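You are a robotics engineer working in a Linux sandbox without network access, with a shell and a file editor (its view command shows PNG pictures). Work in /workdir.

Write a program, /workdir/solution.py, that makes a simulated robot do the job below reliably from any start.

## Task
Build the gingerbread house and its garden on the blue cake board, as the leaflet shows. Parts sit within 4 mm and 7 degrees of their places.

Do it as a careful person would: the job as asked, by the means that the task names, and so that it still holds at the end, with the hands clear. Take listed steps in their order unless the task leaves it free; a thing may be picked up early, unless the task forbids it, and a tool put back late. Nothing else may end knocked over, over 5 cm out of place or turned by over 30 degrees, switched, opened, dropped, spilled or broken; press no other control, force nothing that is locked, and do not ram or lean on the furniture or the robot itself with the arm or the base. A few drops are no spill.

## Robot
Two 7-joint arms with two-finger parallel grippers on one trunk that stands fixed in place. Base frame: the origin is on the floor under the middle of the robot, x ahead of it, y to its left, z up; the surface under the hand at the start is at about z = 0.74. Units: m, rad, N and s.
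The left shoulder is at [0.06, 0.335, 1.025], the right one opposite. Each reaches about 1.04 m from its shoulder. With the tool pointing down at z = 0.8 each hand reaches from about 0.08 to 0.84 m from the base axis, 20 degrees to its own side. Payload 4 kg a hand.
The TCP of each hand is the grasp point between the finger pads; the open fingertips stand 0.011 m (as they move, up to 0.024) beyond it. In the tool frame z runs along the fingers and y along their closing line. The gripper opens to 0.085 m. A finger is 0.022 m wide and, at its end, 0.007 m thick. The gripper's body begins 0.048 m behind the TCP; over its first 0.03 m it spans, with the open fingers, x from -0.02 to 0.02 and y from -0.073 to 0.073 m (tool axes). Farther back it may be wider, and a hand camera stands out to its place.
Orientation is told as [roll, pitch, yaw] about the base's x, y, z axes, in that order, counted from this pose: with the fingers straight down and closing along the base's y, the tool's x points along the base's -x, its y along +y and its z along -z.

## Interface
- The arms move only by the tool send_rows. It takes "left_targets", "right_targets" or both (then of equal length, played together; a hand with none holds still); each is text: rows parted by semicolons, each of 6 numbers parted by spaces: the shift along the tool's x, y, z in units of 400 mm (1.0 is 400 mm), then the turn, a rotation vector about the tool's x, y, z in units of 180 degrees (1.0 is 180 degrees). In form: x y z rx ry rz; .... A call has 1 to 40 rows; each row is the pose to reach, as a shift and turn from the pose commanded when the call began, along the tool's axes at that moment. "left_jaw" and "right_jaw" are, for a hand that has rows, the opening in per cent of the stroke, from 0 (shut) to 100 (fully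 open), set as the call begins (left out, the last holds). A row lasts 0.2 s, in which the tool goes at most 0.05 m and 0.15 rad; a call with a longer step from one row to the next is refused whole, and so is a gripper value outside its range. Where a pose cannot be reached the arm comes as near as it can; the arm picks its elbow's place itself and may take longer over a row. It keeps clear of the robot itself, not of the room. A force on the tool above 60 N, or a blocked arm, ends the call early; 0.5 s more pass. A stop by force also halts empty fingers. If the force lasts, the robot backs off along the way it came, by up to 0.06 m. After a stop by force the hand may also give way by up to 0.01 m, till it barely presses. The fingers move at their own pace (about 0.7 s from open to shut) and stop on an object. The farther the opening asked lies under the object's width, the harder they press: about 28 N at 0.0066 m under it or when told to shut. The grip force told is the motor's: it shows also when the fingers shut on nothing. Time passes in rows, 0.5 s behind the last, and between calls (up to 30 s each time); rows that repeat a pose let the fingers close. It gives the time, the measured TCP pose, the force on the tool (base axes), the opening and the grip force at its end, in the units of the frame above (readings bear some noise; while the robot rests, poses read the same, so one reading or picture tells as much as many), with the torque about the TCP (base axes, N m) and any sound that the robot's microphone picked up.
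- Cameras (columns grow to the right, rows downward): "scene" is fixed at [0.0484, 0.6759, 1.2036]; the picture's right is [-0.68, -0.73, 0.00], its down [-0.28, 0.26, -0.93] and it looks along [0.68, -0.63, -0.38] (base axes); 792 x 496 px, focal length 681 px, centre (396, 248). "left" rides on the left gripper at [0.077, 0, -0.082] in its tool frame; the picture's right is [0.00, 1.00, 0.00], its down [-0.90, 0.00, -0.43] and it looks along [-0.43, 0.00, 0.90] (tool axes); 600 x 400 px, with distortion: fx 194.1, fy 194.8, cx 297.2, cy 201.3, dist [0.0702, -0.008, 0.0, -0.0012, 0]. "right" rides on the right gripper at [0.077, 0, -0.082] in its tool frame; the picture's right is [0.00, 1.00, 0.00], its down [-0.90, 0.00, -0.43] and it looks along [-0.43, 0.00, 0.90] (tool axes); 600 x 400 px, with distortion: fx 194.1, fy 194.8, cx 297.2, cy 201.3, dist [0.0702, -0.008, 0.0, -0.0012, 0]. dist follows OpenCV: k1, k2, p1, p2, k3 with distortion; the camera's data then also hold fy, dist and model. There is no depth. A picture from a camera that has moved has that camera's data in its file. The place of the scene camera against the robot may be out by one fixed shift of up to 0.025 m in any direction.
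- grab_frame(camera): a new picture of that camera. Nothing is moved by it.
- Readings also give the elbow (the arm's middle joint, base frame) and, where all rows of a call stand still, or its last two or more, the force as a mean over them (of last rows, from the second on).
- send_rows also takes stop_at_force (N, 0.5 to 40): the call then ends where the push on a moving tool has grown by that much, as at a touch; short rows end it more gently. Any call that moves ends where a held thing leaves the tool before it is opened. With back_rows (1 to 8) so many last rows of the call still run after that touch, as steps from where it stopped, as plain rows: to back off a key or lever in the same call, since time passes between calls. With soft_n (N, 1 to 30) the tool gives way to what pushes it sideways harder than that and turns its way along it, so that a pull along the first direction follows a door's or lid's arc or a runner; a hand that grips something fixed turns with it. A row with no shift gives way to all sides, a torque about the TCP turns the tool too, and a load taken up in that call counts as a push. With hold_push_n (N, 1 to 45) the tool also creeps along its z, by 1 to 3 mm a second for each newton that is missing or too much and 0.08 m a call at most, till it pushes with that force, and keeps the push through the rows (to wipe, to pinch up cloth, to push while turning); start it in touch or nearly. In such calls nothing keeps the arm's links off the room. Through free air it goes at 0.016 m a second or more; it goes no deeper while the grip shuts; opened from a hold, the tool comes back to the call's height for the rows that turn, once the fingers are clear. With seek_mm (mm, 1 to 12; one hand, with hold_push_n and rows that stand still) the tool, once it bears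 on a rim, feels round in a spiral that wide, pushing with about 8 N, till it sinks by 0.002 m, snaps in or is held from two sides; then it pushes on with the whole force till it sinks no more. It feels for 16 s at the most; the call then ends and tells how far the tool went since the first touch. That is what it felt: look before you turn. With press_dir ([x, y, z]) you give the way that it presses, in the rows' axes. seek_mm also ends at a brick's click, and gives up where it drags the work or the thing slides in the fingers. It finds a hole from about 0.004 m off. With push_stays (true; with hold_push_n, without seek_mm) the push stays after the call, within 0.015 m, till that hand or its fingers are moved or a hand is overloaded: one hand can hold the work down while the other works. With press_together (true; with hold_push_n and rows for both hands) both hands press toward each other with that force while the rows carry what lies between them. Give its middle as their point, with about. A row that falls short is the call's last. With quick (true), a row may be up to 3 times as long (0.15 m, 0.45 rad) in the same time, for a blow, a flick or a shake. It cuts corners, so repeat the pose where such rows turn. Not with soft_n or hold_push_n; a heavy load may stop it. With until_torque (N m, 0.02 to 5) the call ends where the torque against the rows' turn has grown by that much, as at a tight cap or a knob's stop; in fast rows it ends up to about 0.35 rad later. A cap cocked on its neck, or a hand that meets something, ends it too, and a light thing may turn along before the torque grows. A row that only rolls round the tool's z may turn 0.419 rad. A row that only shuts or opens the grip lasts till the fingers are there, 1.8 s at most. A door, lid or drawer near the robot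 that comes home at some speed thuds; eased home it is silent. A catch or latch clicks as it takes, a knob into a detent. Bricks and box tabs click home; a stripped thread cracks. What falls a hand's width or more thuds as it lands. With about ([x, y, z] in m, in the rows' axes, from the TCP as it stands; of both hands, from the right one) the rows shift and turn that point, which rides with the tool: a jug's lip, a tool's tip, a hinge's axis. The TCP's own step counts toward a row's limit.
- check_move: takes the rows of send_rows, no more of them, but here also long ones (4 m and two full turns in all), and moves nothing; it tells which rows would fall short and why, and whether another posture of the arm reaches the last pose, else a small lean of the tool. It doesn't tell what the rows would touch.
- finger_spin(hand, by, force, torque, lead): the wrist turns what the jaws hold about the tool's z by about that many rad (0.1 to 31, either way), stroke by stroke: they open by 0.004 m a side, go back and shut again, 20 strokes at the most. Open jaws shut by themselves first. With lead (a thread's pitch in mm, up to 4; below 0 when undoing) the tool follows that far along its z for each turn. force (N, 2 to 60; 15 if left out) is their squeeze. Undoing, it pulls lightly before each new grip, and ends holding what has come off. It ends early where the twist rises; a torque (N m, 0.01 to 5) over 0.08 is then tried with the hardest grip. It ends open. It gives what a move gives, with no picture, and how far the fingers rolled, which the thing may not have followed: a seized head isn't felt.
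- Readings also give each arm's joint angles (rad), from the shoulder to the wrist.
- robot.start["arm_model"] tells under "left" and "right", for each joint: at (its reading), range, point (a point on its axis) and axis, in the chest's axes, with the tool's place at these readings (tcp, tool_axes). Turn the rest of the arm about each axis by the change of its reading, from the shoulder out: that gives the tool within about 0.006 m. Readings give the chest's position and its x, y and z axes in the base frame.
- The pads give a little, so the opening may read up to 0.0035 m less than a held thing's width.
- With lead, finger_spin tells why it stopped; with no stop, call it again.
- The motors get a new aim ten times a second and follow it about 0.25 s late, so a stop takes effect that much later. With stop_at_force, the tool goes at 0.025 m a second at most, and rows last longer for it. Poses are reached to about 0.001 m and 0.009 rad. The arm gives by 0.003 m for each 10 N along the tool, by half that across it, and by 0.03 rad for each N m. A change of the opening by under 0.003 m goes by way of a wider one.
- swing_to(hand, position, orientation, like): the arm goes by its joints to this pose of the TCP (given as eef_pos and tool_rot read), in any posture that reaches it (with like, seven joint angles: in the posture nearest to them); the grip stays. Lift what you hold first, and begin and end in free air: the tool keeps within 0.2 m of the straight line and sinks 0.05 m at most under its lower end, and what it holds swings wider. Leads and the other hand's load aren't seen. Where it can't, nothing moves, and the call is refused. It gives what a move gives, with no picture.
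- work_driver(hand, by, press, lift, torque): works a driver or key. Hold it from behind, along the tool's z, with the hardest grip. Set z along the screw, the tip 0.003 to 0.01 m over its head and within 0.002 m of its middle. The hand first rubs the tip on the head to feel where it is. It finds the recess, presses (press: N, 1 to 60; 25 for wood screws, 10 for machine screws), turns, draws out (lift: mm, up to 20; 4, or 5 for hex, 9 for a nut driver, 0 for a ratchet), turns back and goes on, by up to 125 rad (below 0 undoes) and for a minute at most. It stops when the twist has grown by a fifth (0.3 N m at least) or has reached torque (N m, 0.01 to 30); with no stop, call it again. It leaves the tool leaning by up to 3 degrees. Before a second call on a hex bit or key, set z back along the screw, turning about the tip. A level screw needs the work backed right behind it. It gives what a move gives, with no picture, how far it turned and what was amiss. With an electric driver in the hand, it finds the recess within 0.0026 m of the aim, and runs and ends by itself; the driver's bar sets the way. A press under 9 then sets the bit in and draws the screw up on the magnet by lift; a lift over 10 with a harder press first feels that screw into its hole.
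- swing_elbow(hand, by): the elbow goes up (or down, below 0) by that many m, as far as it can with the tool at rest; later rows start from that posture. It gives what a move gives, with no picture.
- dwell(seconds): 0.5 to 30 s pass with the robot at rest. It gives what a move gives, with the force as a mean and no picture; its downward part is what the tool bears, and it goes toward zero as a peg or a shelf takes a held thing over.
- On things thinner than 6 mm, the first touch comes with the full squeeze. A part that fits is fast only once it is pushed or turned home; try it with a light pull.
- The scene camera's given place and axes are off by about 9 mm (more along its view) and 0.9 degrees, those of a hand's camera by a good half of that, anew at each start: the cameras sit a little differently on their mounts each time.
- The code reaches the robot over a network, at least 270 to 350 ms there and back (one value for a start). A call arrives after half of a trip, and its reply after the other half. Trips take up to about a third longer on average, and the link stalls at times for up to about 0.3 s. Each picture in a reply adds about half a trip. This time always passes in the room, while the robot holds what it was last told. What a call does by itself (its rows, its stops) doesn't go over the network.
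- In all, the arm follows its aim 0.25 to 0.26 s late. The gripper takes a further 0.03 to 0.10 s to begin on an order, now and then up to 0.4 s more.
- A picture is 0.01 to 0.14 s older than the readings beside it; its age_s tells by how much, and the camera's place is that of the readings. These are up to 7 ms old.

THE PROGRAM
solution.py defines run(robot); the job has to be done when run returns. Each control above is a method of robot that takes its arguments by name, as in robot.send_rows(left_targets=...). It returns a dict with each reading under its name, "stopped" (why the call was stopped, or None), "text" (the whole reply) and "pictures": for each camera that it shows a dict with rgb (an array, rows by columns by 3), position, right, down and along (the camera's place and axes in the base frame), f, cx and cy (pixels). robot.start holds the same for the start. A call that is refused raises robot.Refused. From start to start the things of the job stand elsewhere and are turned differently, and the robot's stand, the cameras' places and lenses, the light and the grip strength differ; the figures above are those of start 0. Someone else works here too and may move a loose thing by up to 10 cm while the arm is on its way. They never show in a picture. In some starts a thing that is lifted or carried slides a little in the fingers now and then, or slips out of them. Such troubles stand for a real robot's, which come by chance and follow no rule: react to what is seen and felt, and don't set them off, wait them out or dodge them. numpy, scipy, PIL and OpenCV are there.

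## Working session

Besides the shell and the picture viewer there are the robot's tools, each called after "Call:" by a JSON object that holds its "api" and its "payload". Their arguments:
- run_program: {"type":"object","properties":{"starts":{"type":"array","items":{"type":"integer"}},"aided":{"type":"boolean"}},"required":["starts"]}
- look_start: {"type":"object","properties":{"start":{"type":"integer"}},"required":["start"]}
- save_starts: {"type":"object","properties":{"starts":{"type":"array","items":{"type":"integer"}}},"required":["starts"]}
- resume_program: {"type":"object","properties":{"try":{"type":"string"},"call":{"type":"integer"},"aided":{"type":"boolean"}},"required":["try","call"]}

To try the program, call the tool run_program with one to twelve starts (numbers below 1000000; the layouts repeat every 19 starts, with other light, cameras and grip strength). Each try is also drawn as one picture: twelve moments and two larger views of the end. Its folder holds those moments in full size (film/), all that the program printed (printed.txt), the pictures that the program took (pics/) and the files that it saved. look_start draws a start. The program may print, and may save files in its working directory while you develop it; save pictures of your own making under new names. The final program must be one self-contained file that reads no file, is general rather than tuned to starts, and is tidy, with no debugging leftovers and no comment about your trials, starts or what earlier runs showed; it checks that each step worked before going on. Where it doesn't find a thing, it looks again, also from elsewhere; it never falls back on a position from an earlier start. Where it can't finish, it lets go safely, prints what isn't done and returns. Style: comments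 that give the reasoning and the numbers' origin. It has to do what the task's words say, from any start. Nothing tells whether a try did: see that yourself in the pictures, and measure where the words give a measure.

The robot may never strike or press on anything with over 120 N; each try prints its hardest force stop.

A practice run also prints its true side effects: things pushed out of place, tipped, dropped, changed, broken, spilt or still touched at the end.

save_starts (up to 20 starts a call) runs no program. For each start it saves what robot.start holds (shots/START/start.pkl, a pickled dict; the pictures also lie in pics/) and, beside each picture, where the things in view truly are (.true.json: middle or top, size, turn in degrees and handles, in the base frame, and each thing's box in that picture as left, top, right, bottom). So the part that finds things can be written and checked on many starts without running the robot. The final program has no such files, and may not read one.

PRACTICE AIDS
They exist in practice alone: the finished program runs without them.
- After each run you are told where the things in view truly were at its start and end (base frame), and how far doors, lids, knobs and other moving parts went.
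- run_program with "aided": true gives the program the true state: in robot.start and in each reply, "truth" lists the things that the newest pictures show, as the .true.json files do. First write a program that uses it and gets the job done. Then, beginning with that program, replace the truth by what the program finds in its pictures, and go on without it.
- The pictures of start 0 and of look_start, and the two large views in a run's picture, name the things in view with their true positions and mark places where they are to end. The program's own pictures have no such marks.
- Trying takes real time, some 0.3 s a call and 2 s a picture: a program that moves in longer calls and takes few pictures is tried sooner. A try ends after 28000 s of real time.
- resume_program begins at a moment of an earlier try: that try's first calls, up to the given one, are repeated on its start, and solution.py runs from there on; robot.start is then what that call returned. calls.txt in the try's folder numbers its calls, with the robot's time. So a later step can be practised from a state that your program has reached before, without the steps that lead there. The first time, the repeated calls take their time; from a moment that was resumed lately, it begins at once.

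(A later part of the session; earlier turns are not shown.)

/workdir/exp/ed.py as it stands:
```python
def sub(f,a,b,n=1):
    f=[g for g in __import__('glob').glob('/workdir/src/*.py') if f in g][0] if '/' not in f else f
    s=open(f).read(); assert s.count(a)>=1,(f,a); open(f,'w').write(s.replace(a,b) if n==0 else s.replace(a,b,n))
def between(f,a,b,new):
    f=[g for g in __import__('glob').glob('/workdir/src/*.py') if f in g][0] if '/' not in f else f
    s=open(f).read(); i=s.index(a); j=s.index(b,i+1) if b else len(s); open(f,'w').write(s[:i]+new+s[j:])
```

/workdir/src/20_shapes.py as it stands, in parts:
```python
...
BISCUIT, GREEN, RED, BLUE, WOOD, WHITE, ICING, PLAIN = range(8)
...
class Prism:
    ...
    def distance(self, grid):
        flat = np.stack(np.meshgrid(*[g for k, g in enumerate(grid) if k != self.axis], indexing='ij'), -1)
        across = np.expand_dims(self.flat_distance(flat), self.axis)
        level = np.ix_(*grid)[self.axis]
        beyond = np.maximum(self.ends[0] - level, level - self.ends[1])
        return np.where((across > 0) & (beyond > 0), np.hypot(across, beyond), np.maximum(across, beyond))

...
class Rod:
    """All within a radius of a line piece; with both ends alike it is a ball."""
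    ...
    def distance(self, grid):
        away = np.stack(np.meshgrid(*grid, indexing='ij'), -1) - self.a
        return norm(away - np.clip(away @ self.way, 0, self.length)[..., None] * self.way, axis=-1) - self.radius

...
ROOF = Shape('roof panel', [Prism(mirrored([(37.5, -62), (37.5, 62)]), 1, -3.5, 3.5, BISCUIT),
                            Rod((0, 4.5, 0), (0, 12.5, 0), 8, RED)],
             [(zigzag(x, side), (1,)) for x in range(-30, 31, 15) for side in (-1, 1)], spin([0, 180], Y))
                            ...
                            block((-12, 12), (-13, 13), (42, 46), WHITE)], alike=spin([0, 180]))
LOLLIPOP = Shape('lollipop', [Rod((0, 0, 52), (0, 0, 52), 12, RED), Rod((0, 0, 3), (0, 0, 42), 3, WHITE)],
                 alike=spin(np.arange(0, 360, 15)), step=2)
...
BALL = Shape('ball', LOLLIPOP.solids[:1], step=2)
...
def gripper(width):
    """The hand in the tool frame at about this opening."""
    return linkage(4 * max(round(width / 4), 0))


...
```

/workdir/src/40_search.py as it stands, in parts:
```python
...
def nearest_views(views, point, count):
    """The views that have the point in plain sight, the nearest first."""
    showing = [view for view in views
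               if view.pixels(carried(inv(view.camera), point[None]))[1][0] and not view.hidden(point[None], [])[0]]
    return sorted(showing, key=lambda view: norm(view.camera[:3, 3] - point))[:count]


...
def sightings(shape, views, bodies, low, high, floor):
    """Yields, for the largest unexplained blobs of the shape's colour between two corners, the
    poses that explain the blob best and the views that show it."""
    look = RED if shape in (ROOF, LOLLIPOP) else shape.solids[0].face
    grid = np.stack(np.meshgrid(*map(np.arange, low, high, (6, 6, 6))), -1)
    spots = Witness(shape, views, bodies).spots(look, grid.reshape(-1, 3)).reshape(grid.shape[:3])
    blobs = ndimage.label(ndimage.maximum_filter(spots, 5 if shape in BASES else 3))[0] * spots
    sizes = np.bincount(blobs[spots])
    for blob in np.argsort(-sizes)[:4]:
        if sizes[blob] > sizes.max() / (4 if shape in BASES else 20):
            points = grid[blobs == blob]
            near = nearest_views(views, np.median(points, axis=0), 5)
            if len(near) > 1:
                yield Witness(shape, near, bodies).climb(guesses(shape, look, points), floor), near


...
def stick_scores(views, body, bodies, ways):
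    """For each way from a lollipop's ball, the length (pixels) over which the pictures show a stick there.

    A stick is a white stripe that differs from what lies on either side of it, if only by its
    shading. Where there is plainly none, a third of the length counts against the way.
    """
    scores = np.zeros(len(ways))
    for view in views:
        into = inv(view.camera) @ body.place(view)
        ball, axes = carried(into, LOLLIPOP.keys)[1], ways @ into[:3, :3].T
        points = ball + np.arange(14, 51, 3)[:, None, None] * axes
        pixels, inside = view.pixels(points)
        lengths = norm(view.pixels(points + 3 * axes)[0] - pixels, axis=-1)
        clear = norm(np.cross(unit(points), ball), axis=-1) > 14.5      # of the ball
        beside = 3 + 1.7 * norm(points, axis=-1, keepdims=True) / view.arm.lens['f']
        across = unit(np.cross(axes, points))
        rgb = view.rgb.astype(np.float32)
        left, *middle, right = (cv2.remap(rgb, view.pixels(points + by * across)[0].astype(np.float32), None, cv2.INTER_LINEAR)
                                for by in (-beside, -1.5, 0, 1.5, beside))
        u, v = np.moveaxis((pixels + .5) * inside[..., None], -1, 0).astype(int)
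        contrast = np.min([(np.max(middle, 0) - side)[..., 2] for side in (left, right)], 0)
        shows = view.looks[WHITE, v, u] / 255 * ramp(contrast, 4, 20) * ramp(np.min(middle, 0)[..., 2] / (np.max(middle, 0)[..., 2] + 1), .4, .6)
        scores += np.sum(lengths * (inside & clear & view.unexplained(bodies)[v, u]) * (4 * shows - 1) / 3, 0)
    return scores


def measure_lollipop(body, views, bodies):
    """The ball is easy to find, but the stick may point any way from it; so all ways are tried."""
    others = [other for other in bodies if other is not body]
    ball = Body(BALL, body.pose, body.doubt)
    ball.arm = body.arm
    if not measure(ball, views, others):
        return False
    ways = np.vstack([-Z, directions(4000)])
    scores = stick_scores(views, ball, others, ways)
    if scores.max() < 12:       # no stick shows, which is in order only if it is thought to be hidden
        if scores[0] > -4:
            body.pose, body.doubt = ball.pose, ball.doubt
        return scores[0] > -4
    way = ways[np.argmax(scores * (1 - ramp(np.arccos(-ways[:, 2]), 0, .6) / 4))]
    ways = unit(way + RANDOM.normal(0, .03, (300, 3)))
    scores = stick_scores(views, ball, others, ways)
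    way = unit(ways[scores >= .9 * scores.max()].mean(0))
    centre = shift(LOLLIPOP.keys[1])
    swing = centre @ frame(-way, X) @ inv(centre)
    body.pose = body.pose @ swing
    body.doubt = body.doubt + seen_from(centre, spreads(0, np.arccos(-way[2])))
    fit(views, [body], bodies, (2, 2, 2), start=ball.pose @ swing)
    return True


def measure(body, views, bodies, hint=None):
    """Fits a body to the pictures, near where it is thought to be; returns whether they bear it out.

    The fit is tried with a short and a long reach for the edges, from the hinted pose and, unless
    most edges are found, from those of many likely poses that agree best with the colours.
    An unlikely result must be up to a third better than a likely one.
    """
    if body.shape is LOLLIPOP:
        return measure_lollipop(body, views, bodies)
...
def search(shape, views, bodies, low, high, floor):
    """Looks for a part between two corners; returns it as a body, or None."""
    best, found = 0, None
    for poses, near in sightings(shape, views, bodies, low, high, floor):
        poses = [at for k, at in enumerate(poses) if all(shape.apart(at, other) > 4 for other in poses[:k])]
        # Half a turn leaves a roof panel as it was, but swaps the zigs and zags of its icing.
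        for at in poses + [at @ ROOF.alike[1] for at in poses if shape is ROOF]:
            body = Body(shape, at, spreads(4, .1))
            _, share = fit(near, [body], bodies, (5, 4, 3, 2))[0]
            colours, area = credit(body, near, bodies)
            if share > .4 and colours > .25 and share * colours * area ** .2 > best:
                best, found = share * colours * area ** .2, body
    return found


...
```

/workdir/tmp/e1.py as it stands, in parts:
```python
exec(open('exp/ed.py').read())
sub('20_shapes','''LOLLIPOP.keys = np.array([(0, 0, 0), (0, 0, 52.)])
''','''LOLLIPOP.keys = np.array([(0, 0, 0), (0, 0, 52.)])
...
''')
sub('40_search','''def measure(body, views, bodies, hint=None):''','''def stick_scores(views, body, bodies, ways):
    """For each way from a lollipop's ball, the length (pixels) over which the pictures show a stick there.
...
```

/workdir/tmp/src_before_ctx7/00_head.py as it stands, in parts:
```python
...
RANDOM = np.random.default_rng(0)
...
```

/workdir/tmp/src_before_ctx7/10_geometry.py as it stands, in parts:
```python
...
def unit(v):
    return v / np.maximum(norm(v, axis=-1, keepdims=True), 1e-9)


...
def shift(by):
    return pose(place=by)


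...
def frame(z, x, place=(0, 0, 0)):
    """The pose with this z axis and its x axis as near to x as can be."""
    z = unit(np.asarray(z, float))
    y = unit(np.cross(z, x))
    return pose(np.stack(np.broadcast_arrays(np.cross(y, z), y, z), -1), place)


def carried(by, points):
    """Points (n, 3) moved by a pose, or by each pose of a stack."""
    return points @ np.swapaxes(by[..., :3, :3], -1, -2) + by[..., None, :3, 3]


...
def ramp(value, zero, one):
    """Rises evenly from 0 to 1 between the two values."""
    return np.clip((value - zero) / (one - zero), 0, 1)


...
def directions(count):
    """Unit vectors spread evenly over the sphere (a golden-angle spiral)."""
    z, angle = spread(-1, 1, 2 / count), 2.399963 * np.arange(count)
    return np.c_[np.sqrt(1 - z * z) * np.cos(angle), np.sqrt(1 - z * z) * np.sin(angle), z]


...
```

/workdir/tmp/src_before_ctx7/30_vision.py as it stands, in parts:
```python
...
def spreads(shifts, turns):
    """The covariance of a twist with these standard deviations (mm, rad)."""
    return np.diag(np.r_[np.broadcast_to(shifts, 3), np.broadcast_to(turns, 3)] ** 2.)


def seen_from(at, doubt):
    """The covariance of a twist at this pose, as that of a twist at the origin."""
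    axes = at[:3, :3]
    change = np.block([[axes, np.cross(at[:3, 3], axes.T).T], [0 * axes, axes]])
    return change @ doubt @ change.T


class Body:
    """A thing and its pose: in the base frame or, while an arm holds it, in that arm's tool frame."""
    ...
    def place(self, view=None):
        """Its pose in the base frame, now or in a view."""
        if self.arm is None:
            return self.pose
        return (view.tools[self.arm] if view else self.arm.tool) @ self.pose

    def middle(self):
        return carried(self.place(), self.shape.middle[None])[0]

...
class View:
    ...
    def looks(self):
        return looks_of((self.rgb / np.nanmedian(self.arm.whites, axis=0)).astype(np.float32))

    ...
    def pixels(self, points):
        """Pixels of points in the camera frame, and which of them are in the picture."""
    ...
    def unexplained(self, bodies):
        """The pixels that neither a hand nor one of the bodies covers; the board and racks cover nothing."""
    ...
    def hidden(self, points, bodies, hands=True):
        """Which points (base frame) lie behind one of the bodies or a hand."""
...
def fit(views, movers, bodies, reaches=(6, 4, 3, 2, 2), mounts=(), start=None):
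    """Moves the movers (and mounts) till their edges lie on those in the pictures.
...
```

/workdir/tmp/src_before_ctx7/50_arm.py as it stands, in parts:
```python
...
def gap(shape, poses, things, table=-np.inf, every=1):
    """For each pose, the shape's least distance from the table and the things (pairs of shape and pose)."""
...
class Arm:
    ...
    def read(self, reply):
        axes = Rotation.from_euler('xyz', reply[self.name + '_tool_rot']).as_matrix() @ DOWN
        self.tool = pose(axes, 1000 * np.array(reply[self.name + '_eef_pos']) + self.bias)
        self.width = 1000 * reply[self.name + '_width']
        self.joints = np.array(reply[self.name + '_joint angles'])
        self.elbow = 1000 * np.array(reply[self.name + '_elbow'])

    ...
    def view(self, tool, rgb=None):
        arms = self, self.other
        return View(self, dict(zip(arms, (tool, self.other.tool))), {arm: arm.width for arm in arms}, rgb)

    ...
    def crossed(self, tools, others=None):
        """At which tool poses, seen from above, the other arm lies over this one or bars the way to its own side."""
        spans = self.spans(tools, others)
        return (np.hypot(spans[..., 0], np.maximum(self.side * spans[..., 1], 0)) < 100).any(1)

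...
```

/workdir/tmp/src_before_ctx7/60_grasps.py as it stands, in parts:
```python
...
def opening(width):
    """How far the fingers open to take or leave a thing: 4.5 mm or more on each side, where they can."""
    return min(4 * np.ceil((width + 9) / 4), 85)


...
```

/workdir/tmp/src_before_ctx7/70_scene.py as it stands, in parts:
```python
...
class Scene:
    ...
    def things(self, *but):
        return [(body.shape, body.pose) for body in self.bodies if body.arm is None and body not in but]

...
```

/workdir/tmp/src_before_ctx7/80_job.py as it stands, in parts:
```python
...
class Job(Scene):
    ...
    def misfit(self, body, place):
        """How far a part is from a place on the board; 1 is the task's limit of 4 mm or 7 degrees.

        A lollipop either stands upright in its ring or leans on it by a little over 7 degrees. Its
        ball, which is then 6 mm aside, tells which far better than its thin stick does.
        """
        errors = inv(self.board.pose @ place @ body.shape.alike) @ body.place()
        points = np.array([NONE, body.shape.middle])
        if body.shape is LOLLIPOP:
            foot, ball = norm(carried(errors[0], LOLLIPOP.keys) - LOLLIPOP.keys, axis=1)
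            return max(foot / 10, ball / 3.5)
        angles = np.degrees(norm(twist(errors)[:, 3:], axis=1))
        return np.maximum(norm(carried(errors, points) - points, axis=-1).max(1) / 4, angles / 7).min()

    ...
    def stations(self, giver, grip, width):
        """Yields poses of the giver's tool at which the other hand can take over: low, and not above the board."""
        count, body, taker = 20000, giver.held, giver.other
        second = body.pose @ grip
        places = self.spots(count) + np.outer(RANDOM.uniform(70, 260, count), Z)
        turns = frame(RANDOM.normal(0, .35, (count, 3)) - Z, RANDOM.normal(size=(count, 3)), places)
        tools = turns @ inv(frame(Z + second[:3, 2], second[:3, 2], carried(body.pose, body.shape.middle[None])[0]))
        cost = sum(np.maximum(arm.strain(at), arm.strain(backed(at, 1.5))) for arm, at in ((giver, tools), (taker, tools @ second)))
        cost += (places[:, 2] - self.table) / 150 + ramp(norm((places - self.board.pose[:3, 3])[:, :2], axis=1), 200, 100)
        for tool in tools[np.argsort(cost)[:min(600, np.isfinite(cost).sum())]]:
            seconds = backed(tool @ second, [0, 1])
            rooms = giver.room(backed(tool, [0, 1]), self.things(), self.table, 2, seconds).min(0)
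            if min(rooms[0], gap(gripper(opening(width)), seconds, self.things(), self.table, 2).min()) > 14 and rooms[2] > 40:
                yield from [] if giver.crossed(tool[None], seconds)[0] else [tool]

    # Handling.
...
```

```bash
cd /workdir; export OMP_NUM_THREADS=1 OPENBLAS_NUM_THREADS=1; python - <<'E'
exec(open('exp/ed.py').read())
sub('20_shapes',"Rod((0, 0, 52), (0, 0, 52), 12, RED)","Rod((0, 0, 52), (0, 0, 52), 11.6, RED)")
between('40_search',"        clear = norm(np.cross(unit(points), ball)","    return scores\n",'''        u, v = np.moveaxis((pixels + .5) * inside[..., None], -1, 0).astype(int)
        clear = inside & view.unexplained([])[v, u] & (norm(np.cross(unit(points), ball), axis=-1) > 14.5)
        clear[clear] = ~view.hidden(carried(view.camera, points[clear]), bodies, hands=False)
        beside = 3 + 1.7 * norm(points, axis=-1, keepdims=True) / view.arm.lens['f']
        across, blue = unit(np.cross(axes, points)), view.rgb[..., 2].astype(np.float32)
        left, *middle, right = (cv2.remap(blue, view.pixels(points + by * across)[0].astype(np.float32), None, cv2.INTER_LINEAR)
                                for by in (-beside, -1.5, 0, 1.5, beside))
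        bright, dark = np.max(middle, 0), np.min(middle, 0)
        contrast = np.maximum(bright - np.maximum(left, right), np.minimum(left, right) - dark)
        shows = view.looks[WHITE, v, u] / 255 * ramp(contrast, 4, 20) * ramp(dark / (bright + 1), .4, .6)
        scores += np.sum(lengths * clear * (4 * shows - 1) / 3, 0)
''')
E
python exp/l4.py 014_start32
```

```text
[125]  True foot moved [-47.6 -27.1  48. ] ball [-16.1  14.3  -2.6] blur 9.8 dir [-0.11  0.54  0.83] scores [-18.  17.  19.] final -4 3.3s
[125, 126]  True foot moved [51.9  5.1 51.5] ball [ 0.   0.8 -0.3] blur 1.2 dir [ 0.19 -0.97 -0.15] scores [-34.  35.  38.] final 33 1.5s
[125, 126, 127]  True foot moved [51.7  4.8 51.7] ball [-0.1  0.6 -0.1] blur 0.6 dir [ 0.19 -0.97 -0.15] scores [-58. 106. 108.] final 102 2.1s
[128, 129, 130]  True foot moved [52.1  4.5 51.8] ball [ 0.2  0.7 -0.3] blur 0.9 dir [ 0.2  -0.97 -0.14] scores [-32.  64.  64.] final 56 2.3s
[131]  True foot moved [ 38.3 -35.   47.6] ball [-0.1 -0.4  1.5] blur 68.8 dir [-0.   -0.79  0.61] scores [-15.  41.  42.] final 38 0.9s
[131, 132]  True foot moved [ 0.3 -0.1 -0. ] ball [-0.2 -0.1 -0. ] blur 1.2 dir [ 0.6   0.78 -0.14] scores [100. 102. 102.] final 101 1.3s
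[131, 132, 133]  True foot moved [51.4  1.6 52.9] ball [-0.5 -0.4  0.1] blur 5.0 dir [ 0.19 -0.98 -0.1 ] scores [-42. 106. 111.] final 111 1.7s
[135, 134]  True foot moved [-0.2 -0.1  0. ] ball [-0.5  0.4  0. ] blur 1.0 dir [ 0.61  0.78 -0.13] scores [42. 42. 43.] final 42 1.4s
[136, 134, 135]  True foot moved [51.9  2.9 53.2] ball [-0.  -0.1  0.2] blur 0.8 dir [ 0.19 -0.97 -0.13] scores [-21.  74.  75.] final 28 2.2s
[137]  True foot moved [51.4 -9.5 52.6] ball [ 0.2  0.1 -0.3] blur 71.5 dir [ 0.16 -0.98  0.12] scores [-13.  58.  59.] final 52 0.9s
[137, 138]  True foot moved [51.7  4.6 54.2] ball [-0.2  2.   0.2] blur 3.1 dir [ 0.19 -0.97 -0.12] scores [-29. 147. 147.] final 137 1.6s
[137, 138, 139]  True foot moved [52.   4.2 54. ] ball [ 0.2 -0.2 -0.2] blur 2.1 dir [ 0.2  -0.97 -0.15] scores [-41. 196. 197.] final 188 2.1s
[140, 142, 141]  True foot moved [ 0.2 -0.4  0.4] ball [0.2 0.1 0.4] blur 0.9 dir [ 0.61  0.78 -0.12] scores [63. 66. 69.] final 63 2.5s
[140, 141, 142]  True foot moved [ 0.2 -0.3  0.4] ball [0.2 0.  0.4] blur 0.9 dir [ 0.61  0.78 -0.13] scores [63. 66. 69.] final 63 1.7s
[143]  True foot moved [ 19.1 -46.7  64.3] ball [-0.1  0.5  1.5] blur 71.4 dir [ 0.21 -0.41  0.89] scores [-13.  52.  54.] final -18 0.8s
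[143, 144]  True foot moved [51.1  3.3 55.4] ball [-0.6 -0.5  0.4] blur 1.2 dir [ 0.19 -0.97 -0.14] scores [-27.  65.  66.] final 63 1.3s
[143, 144, 145]  True foot moved [ 0.2 -0.8 -0.2] ball [ 0.1 -0.4 -0.2] blur 1.0 dir [ 0.61  0.78 -0.13] scores [77. 77. 77.] final 75 1.7s
[147]  True foot moved [64.  -8.1 54.2] ball [21.6 21.6 -2.2] blur 118.1 dir [ 0.21 -0.83  0.52] scores [-3. 35. 38.] final -3 0.9s
[148, 149] held True foot moved [51.2  7.4 50.5] ball [-0.2  0.2  1.5] blur 0.7 dir [ 0.8   0.59 -0.06] scores [-7. 65. 68.] final 59 2.3s
[148, 149, 150] held True foot moved [51.2  7.1 51.6] ball [-0.2 -0.5  0.6] blur 0.6 dir [ 0.8   0.59 -0.06] scores [ -9.  98. 107.] final 93 2.0s
[148, 149, 150, 151] held True foot moved [51.5  7.1 50.8] ball [ 0.  -0.2  0.5] blur 0.5 dir [ 0.8   0.6  -0.06] scores [-16. 141. 146.] final 132 2.6s
[152, 153] held True foot moved [52.   5.3 50.2] ball [ 0.4 -0.3  0.7] blur 0.9 dir [ 0.83  0.56 -0.05] scores [ 2. 68. 70.] final 59 1.6s
[152, 153, 154] held True foot moved [52.2  5.8 49.5] ball [ 0.6 -0.2  0.4] blur 0.6 dir [ 0.82  0.57 -0.06] scores [  3. 109. 111.] final 102 2.0s
[152, 153, 154, 155] held True foot moved [51.1  5.6 48.7] ball [-0.4 -0.6 -0.6] blur 0.5 dir [ 0.82  0.57 -0.04] scores [  5. 145. 146.] final 137 2.5s
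[158, 160, 159]  True foot moved [48.3 11.3  4.5] ball [  2.1  -1.9 -27.8] blur 0.9 dir [ 0.63  0.66 -0.41] scores [ 0. 30. 32.] final 31 3.6s
[161]  True foot moved [-0.3 -0.2 -0.9] ball [-0.4 -0.4 -0.9] blur 3.2 dir [-0.09  0.04 -1.  ] scores [0. 5. 5.] final 0 0.8s
[161, 162]  True foot moved [ 1.   0.4 -1. ] ball [ 1.6  0.7 -1. ] blur 3.0 dir [-0.1   0.03 -0.99] scores [ 0. 10. 10.] final 0 1.3s
[161, 162, 163]  True foot moved [ 0.1  0.1 -0.3] ball [ 0.2  0.2 -0.3] blur 2.9 dir [-0.1   0.03 -0.99] scores [ 0. 10. 10.] final 0 1.8s
[165]  True foot moved [46.4 -1.  73.3] ball [-1.2 -1.7  0.5] blur 3.6 dir [0.83 0.44 0.33] scores [ 0. 46. 49.] final 43 0.9s
[166, 167] held True foot moved [46.3 11.1 32.1] ball [-0.4 -0.2 -0.1] blur 0.7 dir [ 0.68  0.62 -0.38] scores [-15.  74.  81.] final 81 1.5s
[166, 167, 168] held True foot moved [51.9  6.3 51.9] ball [0.2 0.2 0.6] blur 0.6 dir [ 0.67  0.63 -0.39] scores [ -6. 100. 116.] final 107 2.9s
[166, 167, 168, 169] held True foot moved [51.9  6.6 49.6] ball [ 0.3  0.4 -1. ] blur 0.5 dir [ 0.67  0.63 -0.4 ] scores [-18. 102. 112.] final 106 2.5s
[170, 171] held True foot moved [51.3  6.8 49.6] ball [-0.2 -0.2 -0.6] blur 0.6 dir [-0.49  0.71 -0.5 ] scores [-17.  92.  95.] final 94 1.5s
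[170, 171, 172] held True foot moved [51.1  6.9 49.6] ball [-0.3 -0.2 -0.5] blur 0.5 dir [-0.5   0.71 -0.5 ] scores [-47. 160. 181.] final 178 1.8s
[170, 171, 172, 173] held True foot moved [50.8  8.5 49.4] ball [-0.5 -0.1 -0.6] blur 0.5 dir [-0.51  0.72 -0.47] scores [-67. 216. 237.] final 232 2.3s
[177, 178] held True foot moved [50.4  6.3 47.2] ball [-0.9 -0.   0.3] blur 0.7 dir [ 0.41  0.15 -0.9 ] scores [-15.  72.  74.] final 71 2.0s
[177, 178, 179] held True foot moved [50.4  6.3 47.3] ball [-0.9  0.1  0.2] blur 0.6 dir [ 0.41  0.15 -0.9 ] scores [-27.  89.  95.] final 88 2.7s
[177, 178, 179, 180] held True foot moved [50.5  6.3 47. ] ball [-0.8 -0.   0.4] blur 0.5 dir [ 0.41  0.14 -0.9 ] scores [-52. 127. 133.] final 122 3.4s
[181, 182] held True foot moved [52.   5.9 45.3] ball [0.6 2.1 0.2] blur 1.1 dir [ 0.41  0.09 -0.91] scores [-10.  40.  42.] final 41 1.1s
[184, 185] held True foot moved [50.5  7.2 47.4] ball [-0.7 -0.2  0.8] blur 0.6 dir [-0.95 -0.12  0.3 ] scores [-11.  79.  83.] final 79 1.3s
[184, 185, 186] held True foot moved [51.   7.4 46.4] ball [-0.1 -0.3  0. ] blur 0.5 dir [-0.95 -0.12  0.3 ] scores [-27. 148. 150.] final 128 2.4s
[184, 185, 186, 187] held True foot moved [51.5  7.2 48.4] ball [ 0.2 -0.5  0.2] blur 0.5 dir [-0.95 -0.11  0.3 ] scores [-47. 217. 239.] final 219 3.1s
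[191, 192] held True foot moved [50.3  7.6 47.1] ball [-0.8  0.9  1.5] blur 0.7 dir [-0.26 -0.91  0.32] scores [-15.  75.  77.] final 70 1.3s
[191, 192, 193] held True foot moved [50.5  7.4 46.7] ball [-0.7  0.5  1.1] blur 0.6 dir [-0.25 -0.91  0.33] scores [-32. 130. 134.] final 129 2.6s
[195] held False foot moved [ 0. -0.  0.] ball [-0. -0.  0.] blur 9.0 dir [-0.19 -0.84 -0.51] scores [] final -1 0.8s
[199, 200] held True foot moved [33.6 20.1 17.5] ball [-1.   0.6 -0.9] blur 0.9 dir [-0.21 -0.73 -0.64] scores [-20.  72.  79.] final 56 1.1s
[199, 200, 201] held True foot moved [33.8 20.1 17.5] ball [-0.7  0.3 -1. ] blur 0.5 dir [-0.2  -0.74 -0.64] scores [-36. 121. 138.] final 117 2.3s
[199, 200, 201, 202] held True foot moved [33.9 20.3 17.3] ball [-0.4  0.3 -1.1] blur 0.5 dir [-0.2  -0.74 -0.65] scores [-47. 165. 184.] final 162 3.3s
[208, 210, 211, 207] held False foot moved [ 0. -0.  0.] ball [-0. -0.  0.] blur 9.0 dir [ 0.01 -0.   -1.  ] scores [] final 20 2.0s
[218, 219] held True foot moved [-17.9 -39.6  81.7] ball [-0.4 -0.1  0.8] blur 2.5 dir [0.76 0.11 0.63] scores [-24.  53.  55.] final 29 1.3s
[218, 219, 220] held True foot moved [29.5 18.  13.5] ball [-0.4 -0.4 -0.1] blur 0.8 dir [-0.38  0.03 -0.93] scores [-33.  46.  49.] final 12 2.3s
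[218, 219, 220, 221] held True foot moved [30.  20.4 14.9] ball [-0.4 -0.4 -0.3] blur 1.7 dir [-0.43  0.05 -0.9 ] scores [-37.  78.  78.] final 76 2.8s
[223, 222, 224] held True foot moved [32.  24.1 18.3] ball [ 0.2  0.  -0.3] blur 0.8 dir [-0.49  0.1  -0.86] scores [-20.  51.  51.] final 47 2.2s
[225, 226] held True foot moved [31.6 23.2 17.9] ball [-0.6  0.  -0.5] blur 1.2 dir [ 0.25  0.22 -0.94] scores [-23.  31.  38.] final 38 2.2s
[225, 226, 227] held True foot moved [31.7 23.1 17.7] ball [-0.2 -0.2 -0.5] blur 0.6 dir [ 0.24  0.21 -0.95] scores [-44.  53.  61.] final 59 2.8s
[225, 226, 227, 228] held True foot moved [31.6 23.1 17.6] ball [-0.1 -0.4 -0.5] blur 0.5 dir [ 0.24  0.21 -0.95] scores [-65.  83.  89.] final 86 3.7s
[231, 229, 230] held True foot moved [31.9 22.9 17.4] ball [ 0.1  0.2 -0.3] blur 0.7 dir [ 0.25  0.2  -0.95] scores [-23.  44.  47.] final 44 2.2s
[232, 233] held True foot moved [31.8 23.1 17.8] ball [ 0.2 -0.4 -0.2] blur 0.6 dir [ 0.15 -0.98  0.15] scores [-24.  98. 106.] final 98 1.3s
[232, 233, 234] held True foot moved [32.8 21.7 17.8] ball [ 0.   0.1 -0. ] blur 0.5 dir [ 0.15 -0.98  0.15] scores [ 25. 164. 173.] final 163 1.6s
[232, 233, 234, 235] held True foot moved [33.4 21.9 18.4] ball [ 0.3 -0.   0.1] blur 0.4 dir [ 0.16 -0.98  0.15] scores [  2. 234. 238.] final 228 2.3s
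[238, 236] held True foot moved [33.  23.3 17.7] ball [ 1.1 -0.6 -0.8] blur 0.9 dir [ 0.17 -0.97  0.16] scores [-17.  39.  40.] final 39 1.5s
```

View /workdir/tmp/o.png

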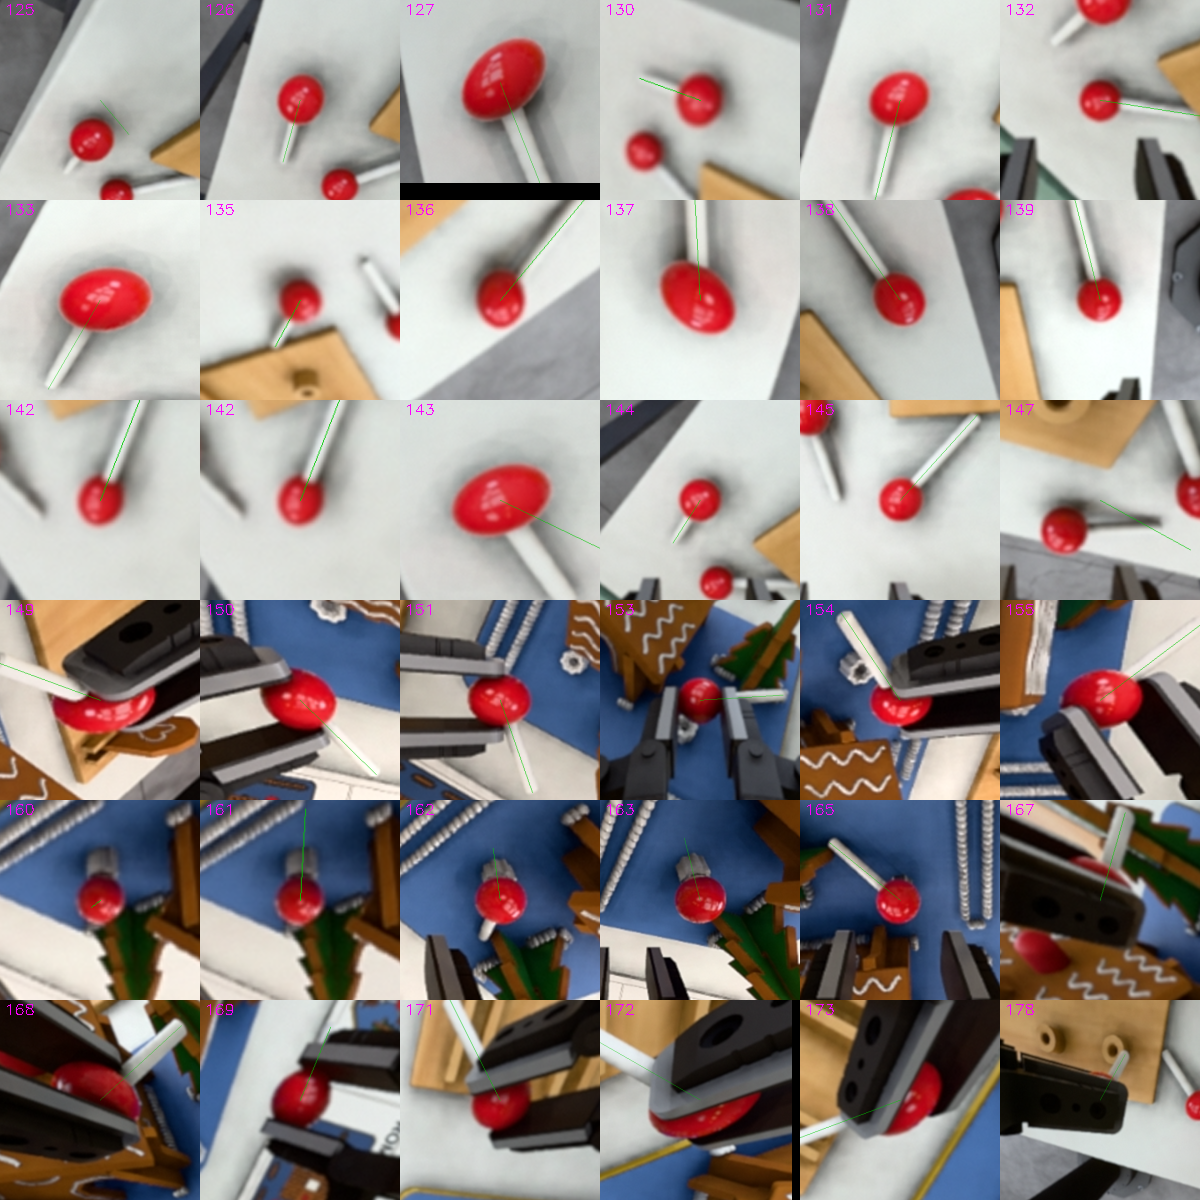

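```bash
cd /workdir; export OMP_NUM_THREADS=1 OPENBLAS_NUM_THREADS=1; grep -n "clear\[clear\]" src/40_search.py; python - <<'E'
exec(open('exp/ed.py').read())
between('40_search',"def measure_lollipop(","def measure(body",'''def stick_fits(ball, bodies, ways):
    """Which ways from a lollipop's ball lead neither into the table nor into a thing."""
    points = carried(ball.place(), LOLLIPOP.keys[1] + np.array([25, 37, 49])[:, None, None] * ways)
    fixed = [body for body in bodies if body.arm is None]
    table = min(carried(body.pose, body.shape.corners)[:, 2].min() for body in fixed)
    depths = [table - points[..., 2]] + [-body.shape.distance(carried(inv(body.pose), points)) for body in fixed]
    return np.max(depths, (0, 1)) < 1


def measure_lollipop(body, views, bodies):
    """The ball is easy to find, but the stick may point any way from it; so all ways are tried."""
    others = [other for other in bodies if other is not body]
    ball = Body(BALL, body.pose, body.doubt)
    ball.arm = body.arm
    if not measure(ball, views, others):
        return False
    ways = np.vstack([-Z, directions(4000)])
    scores = np.where(stick_fits(ball, others, ways) | bool(body.arm), stick_scores(views, ball, others, ways), -99)
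    if scores.max() < 12:       # no stick shows, which is in order only if it is thought to be hidden
        if scores[0] > -4:
            body.pose, body.doubt = ball.pose, ball.doubt
        return scores[0] > -4
    way = ways[np.argmax(scores * (1 - ramp(np.arccos(-ways[:, 2]), 0, .6) / 4))]
    ways = unit(way + RANDOM.normal(0, .03, (300, 3)))
    scores = stick_scores(views, ball, others, ways)
    way = unit(ways[scores >= .9 * scores.max()].mean(0))
    centre = shift(LOLLIPOP.keys[1])
    swing = centre @ frame(-way, X) @ inv(centre)
    body.pose = body.pose @ swing
    body.doubt = body.doubt + seen_from(centre, spreads(0, min(np.arccos(-way[2]), .1)))
    fit(views, [body], bodies, (2, 2, 2), start=ball.pose @ swing)
    return True


''')
sub('40_search','''    best, found = 0, None
    for poses, near in sightings(shape, views, bodies, low, high, floor):
        poses = [at''','''    if shape is LOLLIPOP:
        ball = search(BALL, views, bodies, low, high, floor)
        found = ball and Body(LOLLIPOP, shift(ball.middle() - LOLLIPOP.keys[1]), spreads(2, .05))
        if found:
            measure(found, nearest_views(views, ball.middle(), 5), bodies)
        return found
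    best, found = 0, None
    for poses, near in sightings(shape, views, bodies, low, high, floor):
        poses = [at''')
sub('40_search',"RED if shape in (ROOF, LOLLIPOP) else","RED if shape is ROOF else")
sub('80_job',"ball / 3.5)","ball / 4)")
sub('80_job','''            if min(rooms[0], gap(gripper(opening(width)), seconds, self.things(), self.table, 2).min()) > 14 and rooms[2] > 40:
                yield from [] if giver.crossed(tool[None], seconds)[0] else [tool]
''','''            least = min(rooms[0], gap(gripper(opening(width)), seconds, self.things(), self.table, 2).min())
            if least > 14 and rooms[2] > 40 and not giver.crossed(tool[None], seconds)[0]:
                yield tool
''')
E
python exp/l4.py 014_start32 120 166 | cut -c1-170
```

```text
163:        clear[clear] = ~view.hidden(carried(view.camera, points[clear]), bodies, hands=False)
[125]  True foot moved [-36.2 -31.5  71.1] ball [-0.3  0.5 -0.5] blur 5.8 dir [0.26 0.72 0.65] scores [-18.  17.  19.] final 18 3.0s
[125, 126]  True foot moved [51.9  5.  51.5] ball [ 0.1  0.8 -0.3] blur 1.2 dir [ 0.19 -0.97 -0.15] scores [-34.  35.  38.] final 33 1.6s
[125, 126, 127]  True foot moved [51.7  4.7 51.8] ball [-0.1  0.6 -0.2] blur 0.6 dir [ 0.2  -0.97 -0.14] scores [-58. 106. 108.] final 102 1.9s
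[128, 129, 130]  True foot moved [52.1  4.5 51.7] ball [ 0.2  0.6 -0.3] blur 0.9 dir [ 0.2  -0.97 -0.14] scores [-32.  64.  64.] final 56 2.2s
[131]  True foot moved [ 40.5 -31.8  48.8] ball [-0.5  0.   0.5] blur 5.8 dir [ 0.05 -0.83  0.55] scores [-15.  41.  42.] final 41 0.9s
[131, 132]  True foot moved [ 0.3 -0.1 -0. ] ball [-0.2 -0.1 -0. ] blur 1.2 dir [ 0.61  0.78 -0.14] scores [100. 102. 102.] final 101 1.5s
[131, 132, 133]  True foot moved [51.5 -0.5 52.7] ball [-0.5 -0.4  0.2] blur 3.6 dir [ 0.18 -0.98 -0.06] scores [-42. 106. 111.] final 103 2.0s
[135, 134]  True foot moved [-0.2 -0.1  0. ] ball [-0.5  0.4  0. ] blur 1.0 dir [ 0.61  0.78 -0.13] scores [42. 42. 43.] final 42 1.7s
[136, 134, 135]  True foot moved [51.9  3.  53.2] ball [ 0.  -0.1  0.2] blur 0.8 dir [ 0.19 -0.97 -0.12] scores [-20.  74.  75.] final 28 2.2s
[137]  True foot moved [ 49.9 -15.2  52. ] ball [ 0.2  0.1 -0.2] blur 5.8 dir [ 0.15 -0.96  0.23] scores [-13.  58.  59.] final 58 0.9s
[137, 138]  True foot moved [51.6 -1.3 53.2] ball [-0.3  1.5  0.1] blur 3.0 dir [ 0.17 -0.98 -0.01] scores [-29. 147. 147.] final 139 1.6s
[137, 138, 139]  True foot moved [52.1  1.1 53.6] ball [ 0.2  0.  -0.1] blur 2.7 dir [ 0.18 -0.98 -0.09] scores [-41. 196. 197.] final 190 2.2s
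[140, 142, 141]  True foot moved [ 0.2 -0.4  0.4] ball [0.2 0.1 0.4] blur 0.9 dir [ 0.61  0.78 -0.12] scores [63. 66. 69.] final 63 2.5s
[140, 141, 142]  True foot moved [ 0.2 -0.2  0.4] ball [0.2 0.  0.4] blur 0.9 dir [ 0.61  0.78 -0.13] scores [63. 66. 69.] final 63 1.9s
[143]  True foot moved [ 14.1 -50.   53. ] ball [-0.3  0.   0.8] blur 8.0 dir [-0.   -0.35  0.94] scores [-13.  52.  54.] final 51 0.9s
[143, 144]  True foot moved [51.2  1.3 55.4] ball [-0.7 -0.6  0.4] blur 2.5 dir [ 0.19 -0.98 -0.1 ] scores [-27.  65.  66.] final 64 1.5s
[143, 144, 145]  True foot moved [ 0.2 -0.8 -0.2] ball [ 0.1 -0.4 -0.2] blur 1.0 dir [ 0.61  0.78 -0.13] scores [77. 77. 77.] final 75 1.8s
[147]  True foot moved [35.4 -7.8 88.9] ball [-0.1 -0.1 -0.3] blur 5.8 dir [ 0.82 -0.55  0.14] scores [-3. 34. 38.] final 8 0.8s
[148, 149] held True foot moved [51.1  7.3 50.8] ball [-0.4  0.3  1.6] blur 0.7 dir [ 0.81  0.59 -0.05] scores [-7. 65. 68.] final 59 2.3s
[148, 149, 150] held True foot moved [51.3  7.1 51.3] ball [-0.2 -0.4  0.6] blur 0.6 dir [ 0.8   0.59 -0.06] scores [ -9.  98. 107.] final 93 1.9s
[148, 149, 150, 151] held True foot moved [51.5  7.1 50.8] ball [ 0.  -0.1  0.5] blur 0.5 dir [ 0.8   0.59 -0.06] scores [-16. 141. 146.] final 132 2.3s
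[152, 153] held True foot moved [52.   5.2 50. ] ball [ 0.4 -0.2  0.7] blur 0.9 dir [ 0.83  0.56 -0.05] scores [ 2. 68. 70.] final 59 1.2s
[152, 153, 154] held True foot moved [52.2  5.8 49.4] ball [ 0.6 -0.1  0.4] blur 0.6 dir [ 0.82  0.57 -0.06] scores [  3. 109. 111.] final 102 2.2s
[152, 153, 154, 155] held True foot moved [51.1  5.5 48.6] ball [-0.5 -0.3 -0.7] blur 0.6 dir [ 0.82  0.57 -0.04] scores [  5. 145. 146.] final 138 2.5s
[158, 160, 159]  True foot moved [48.6 11.3  4.5] ball [  2.2  -1.7 -27.9] blur 0.9 dir [ 0.63  0.66 -0.41] scores [ 0. 30. 32.] final 31 3.5s
[161]  False foot moved [ 0. -0.  0.] ball [-0. -0. -0.] blur 3.9 dir [-0.09  0.04 -1.  ] scores [0. 5. 5.] final 0 0.8s
[161, 162]  False foot moved [ 0.  0. -0.] ball [ 0.  0. -0.] blur 3.9 dir [-0.09  0.04 -0.99] scores [ 0. 10. 10.] final 0 1.1s
[161, 162, 163]  False foot moved [ 0.  0. -0.] ball [ 0.  0. -0.] blur 3.9 dir [-0.1   0.03 -0.99] scores [ 0. 10. 10.] final 0 1.7s
[165]  True foot moved [46.6 -1.6 71.2] ball [-1.5 -0.1 -0.3] blur 3.4 dir [0.86 0.41 0.3 ] scores [ 0. 46. 49.] final 41 0.8s
```

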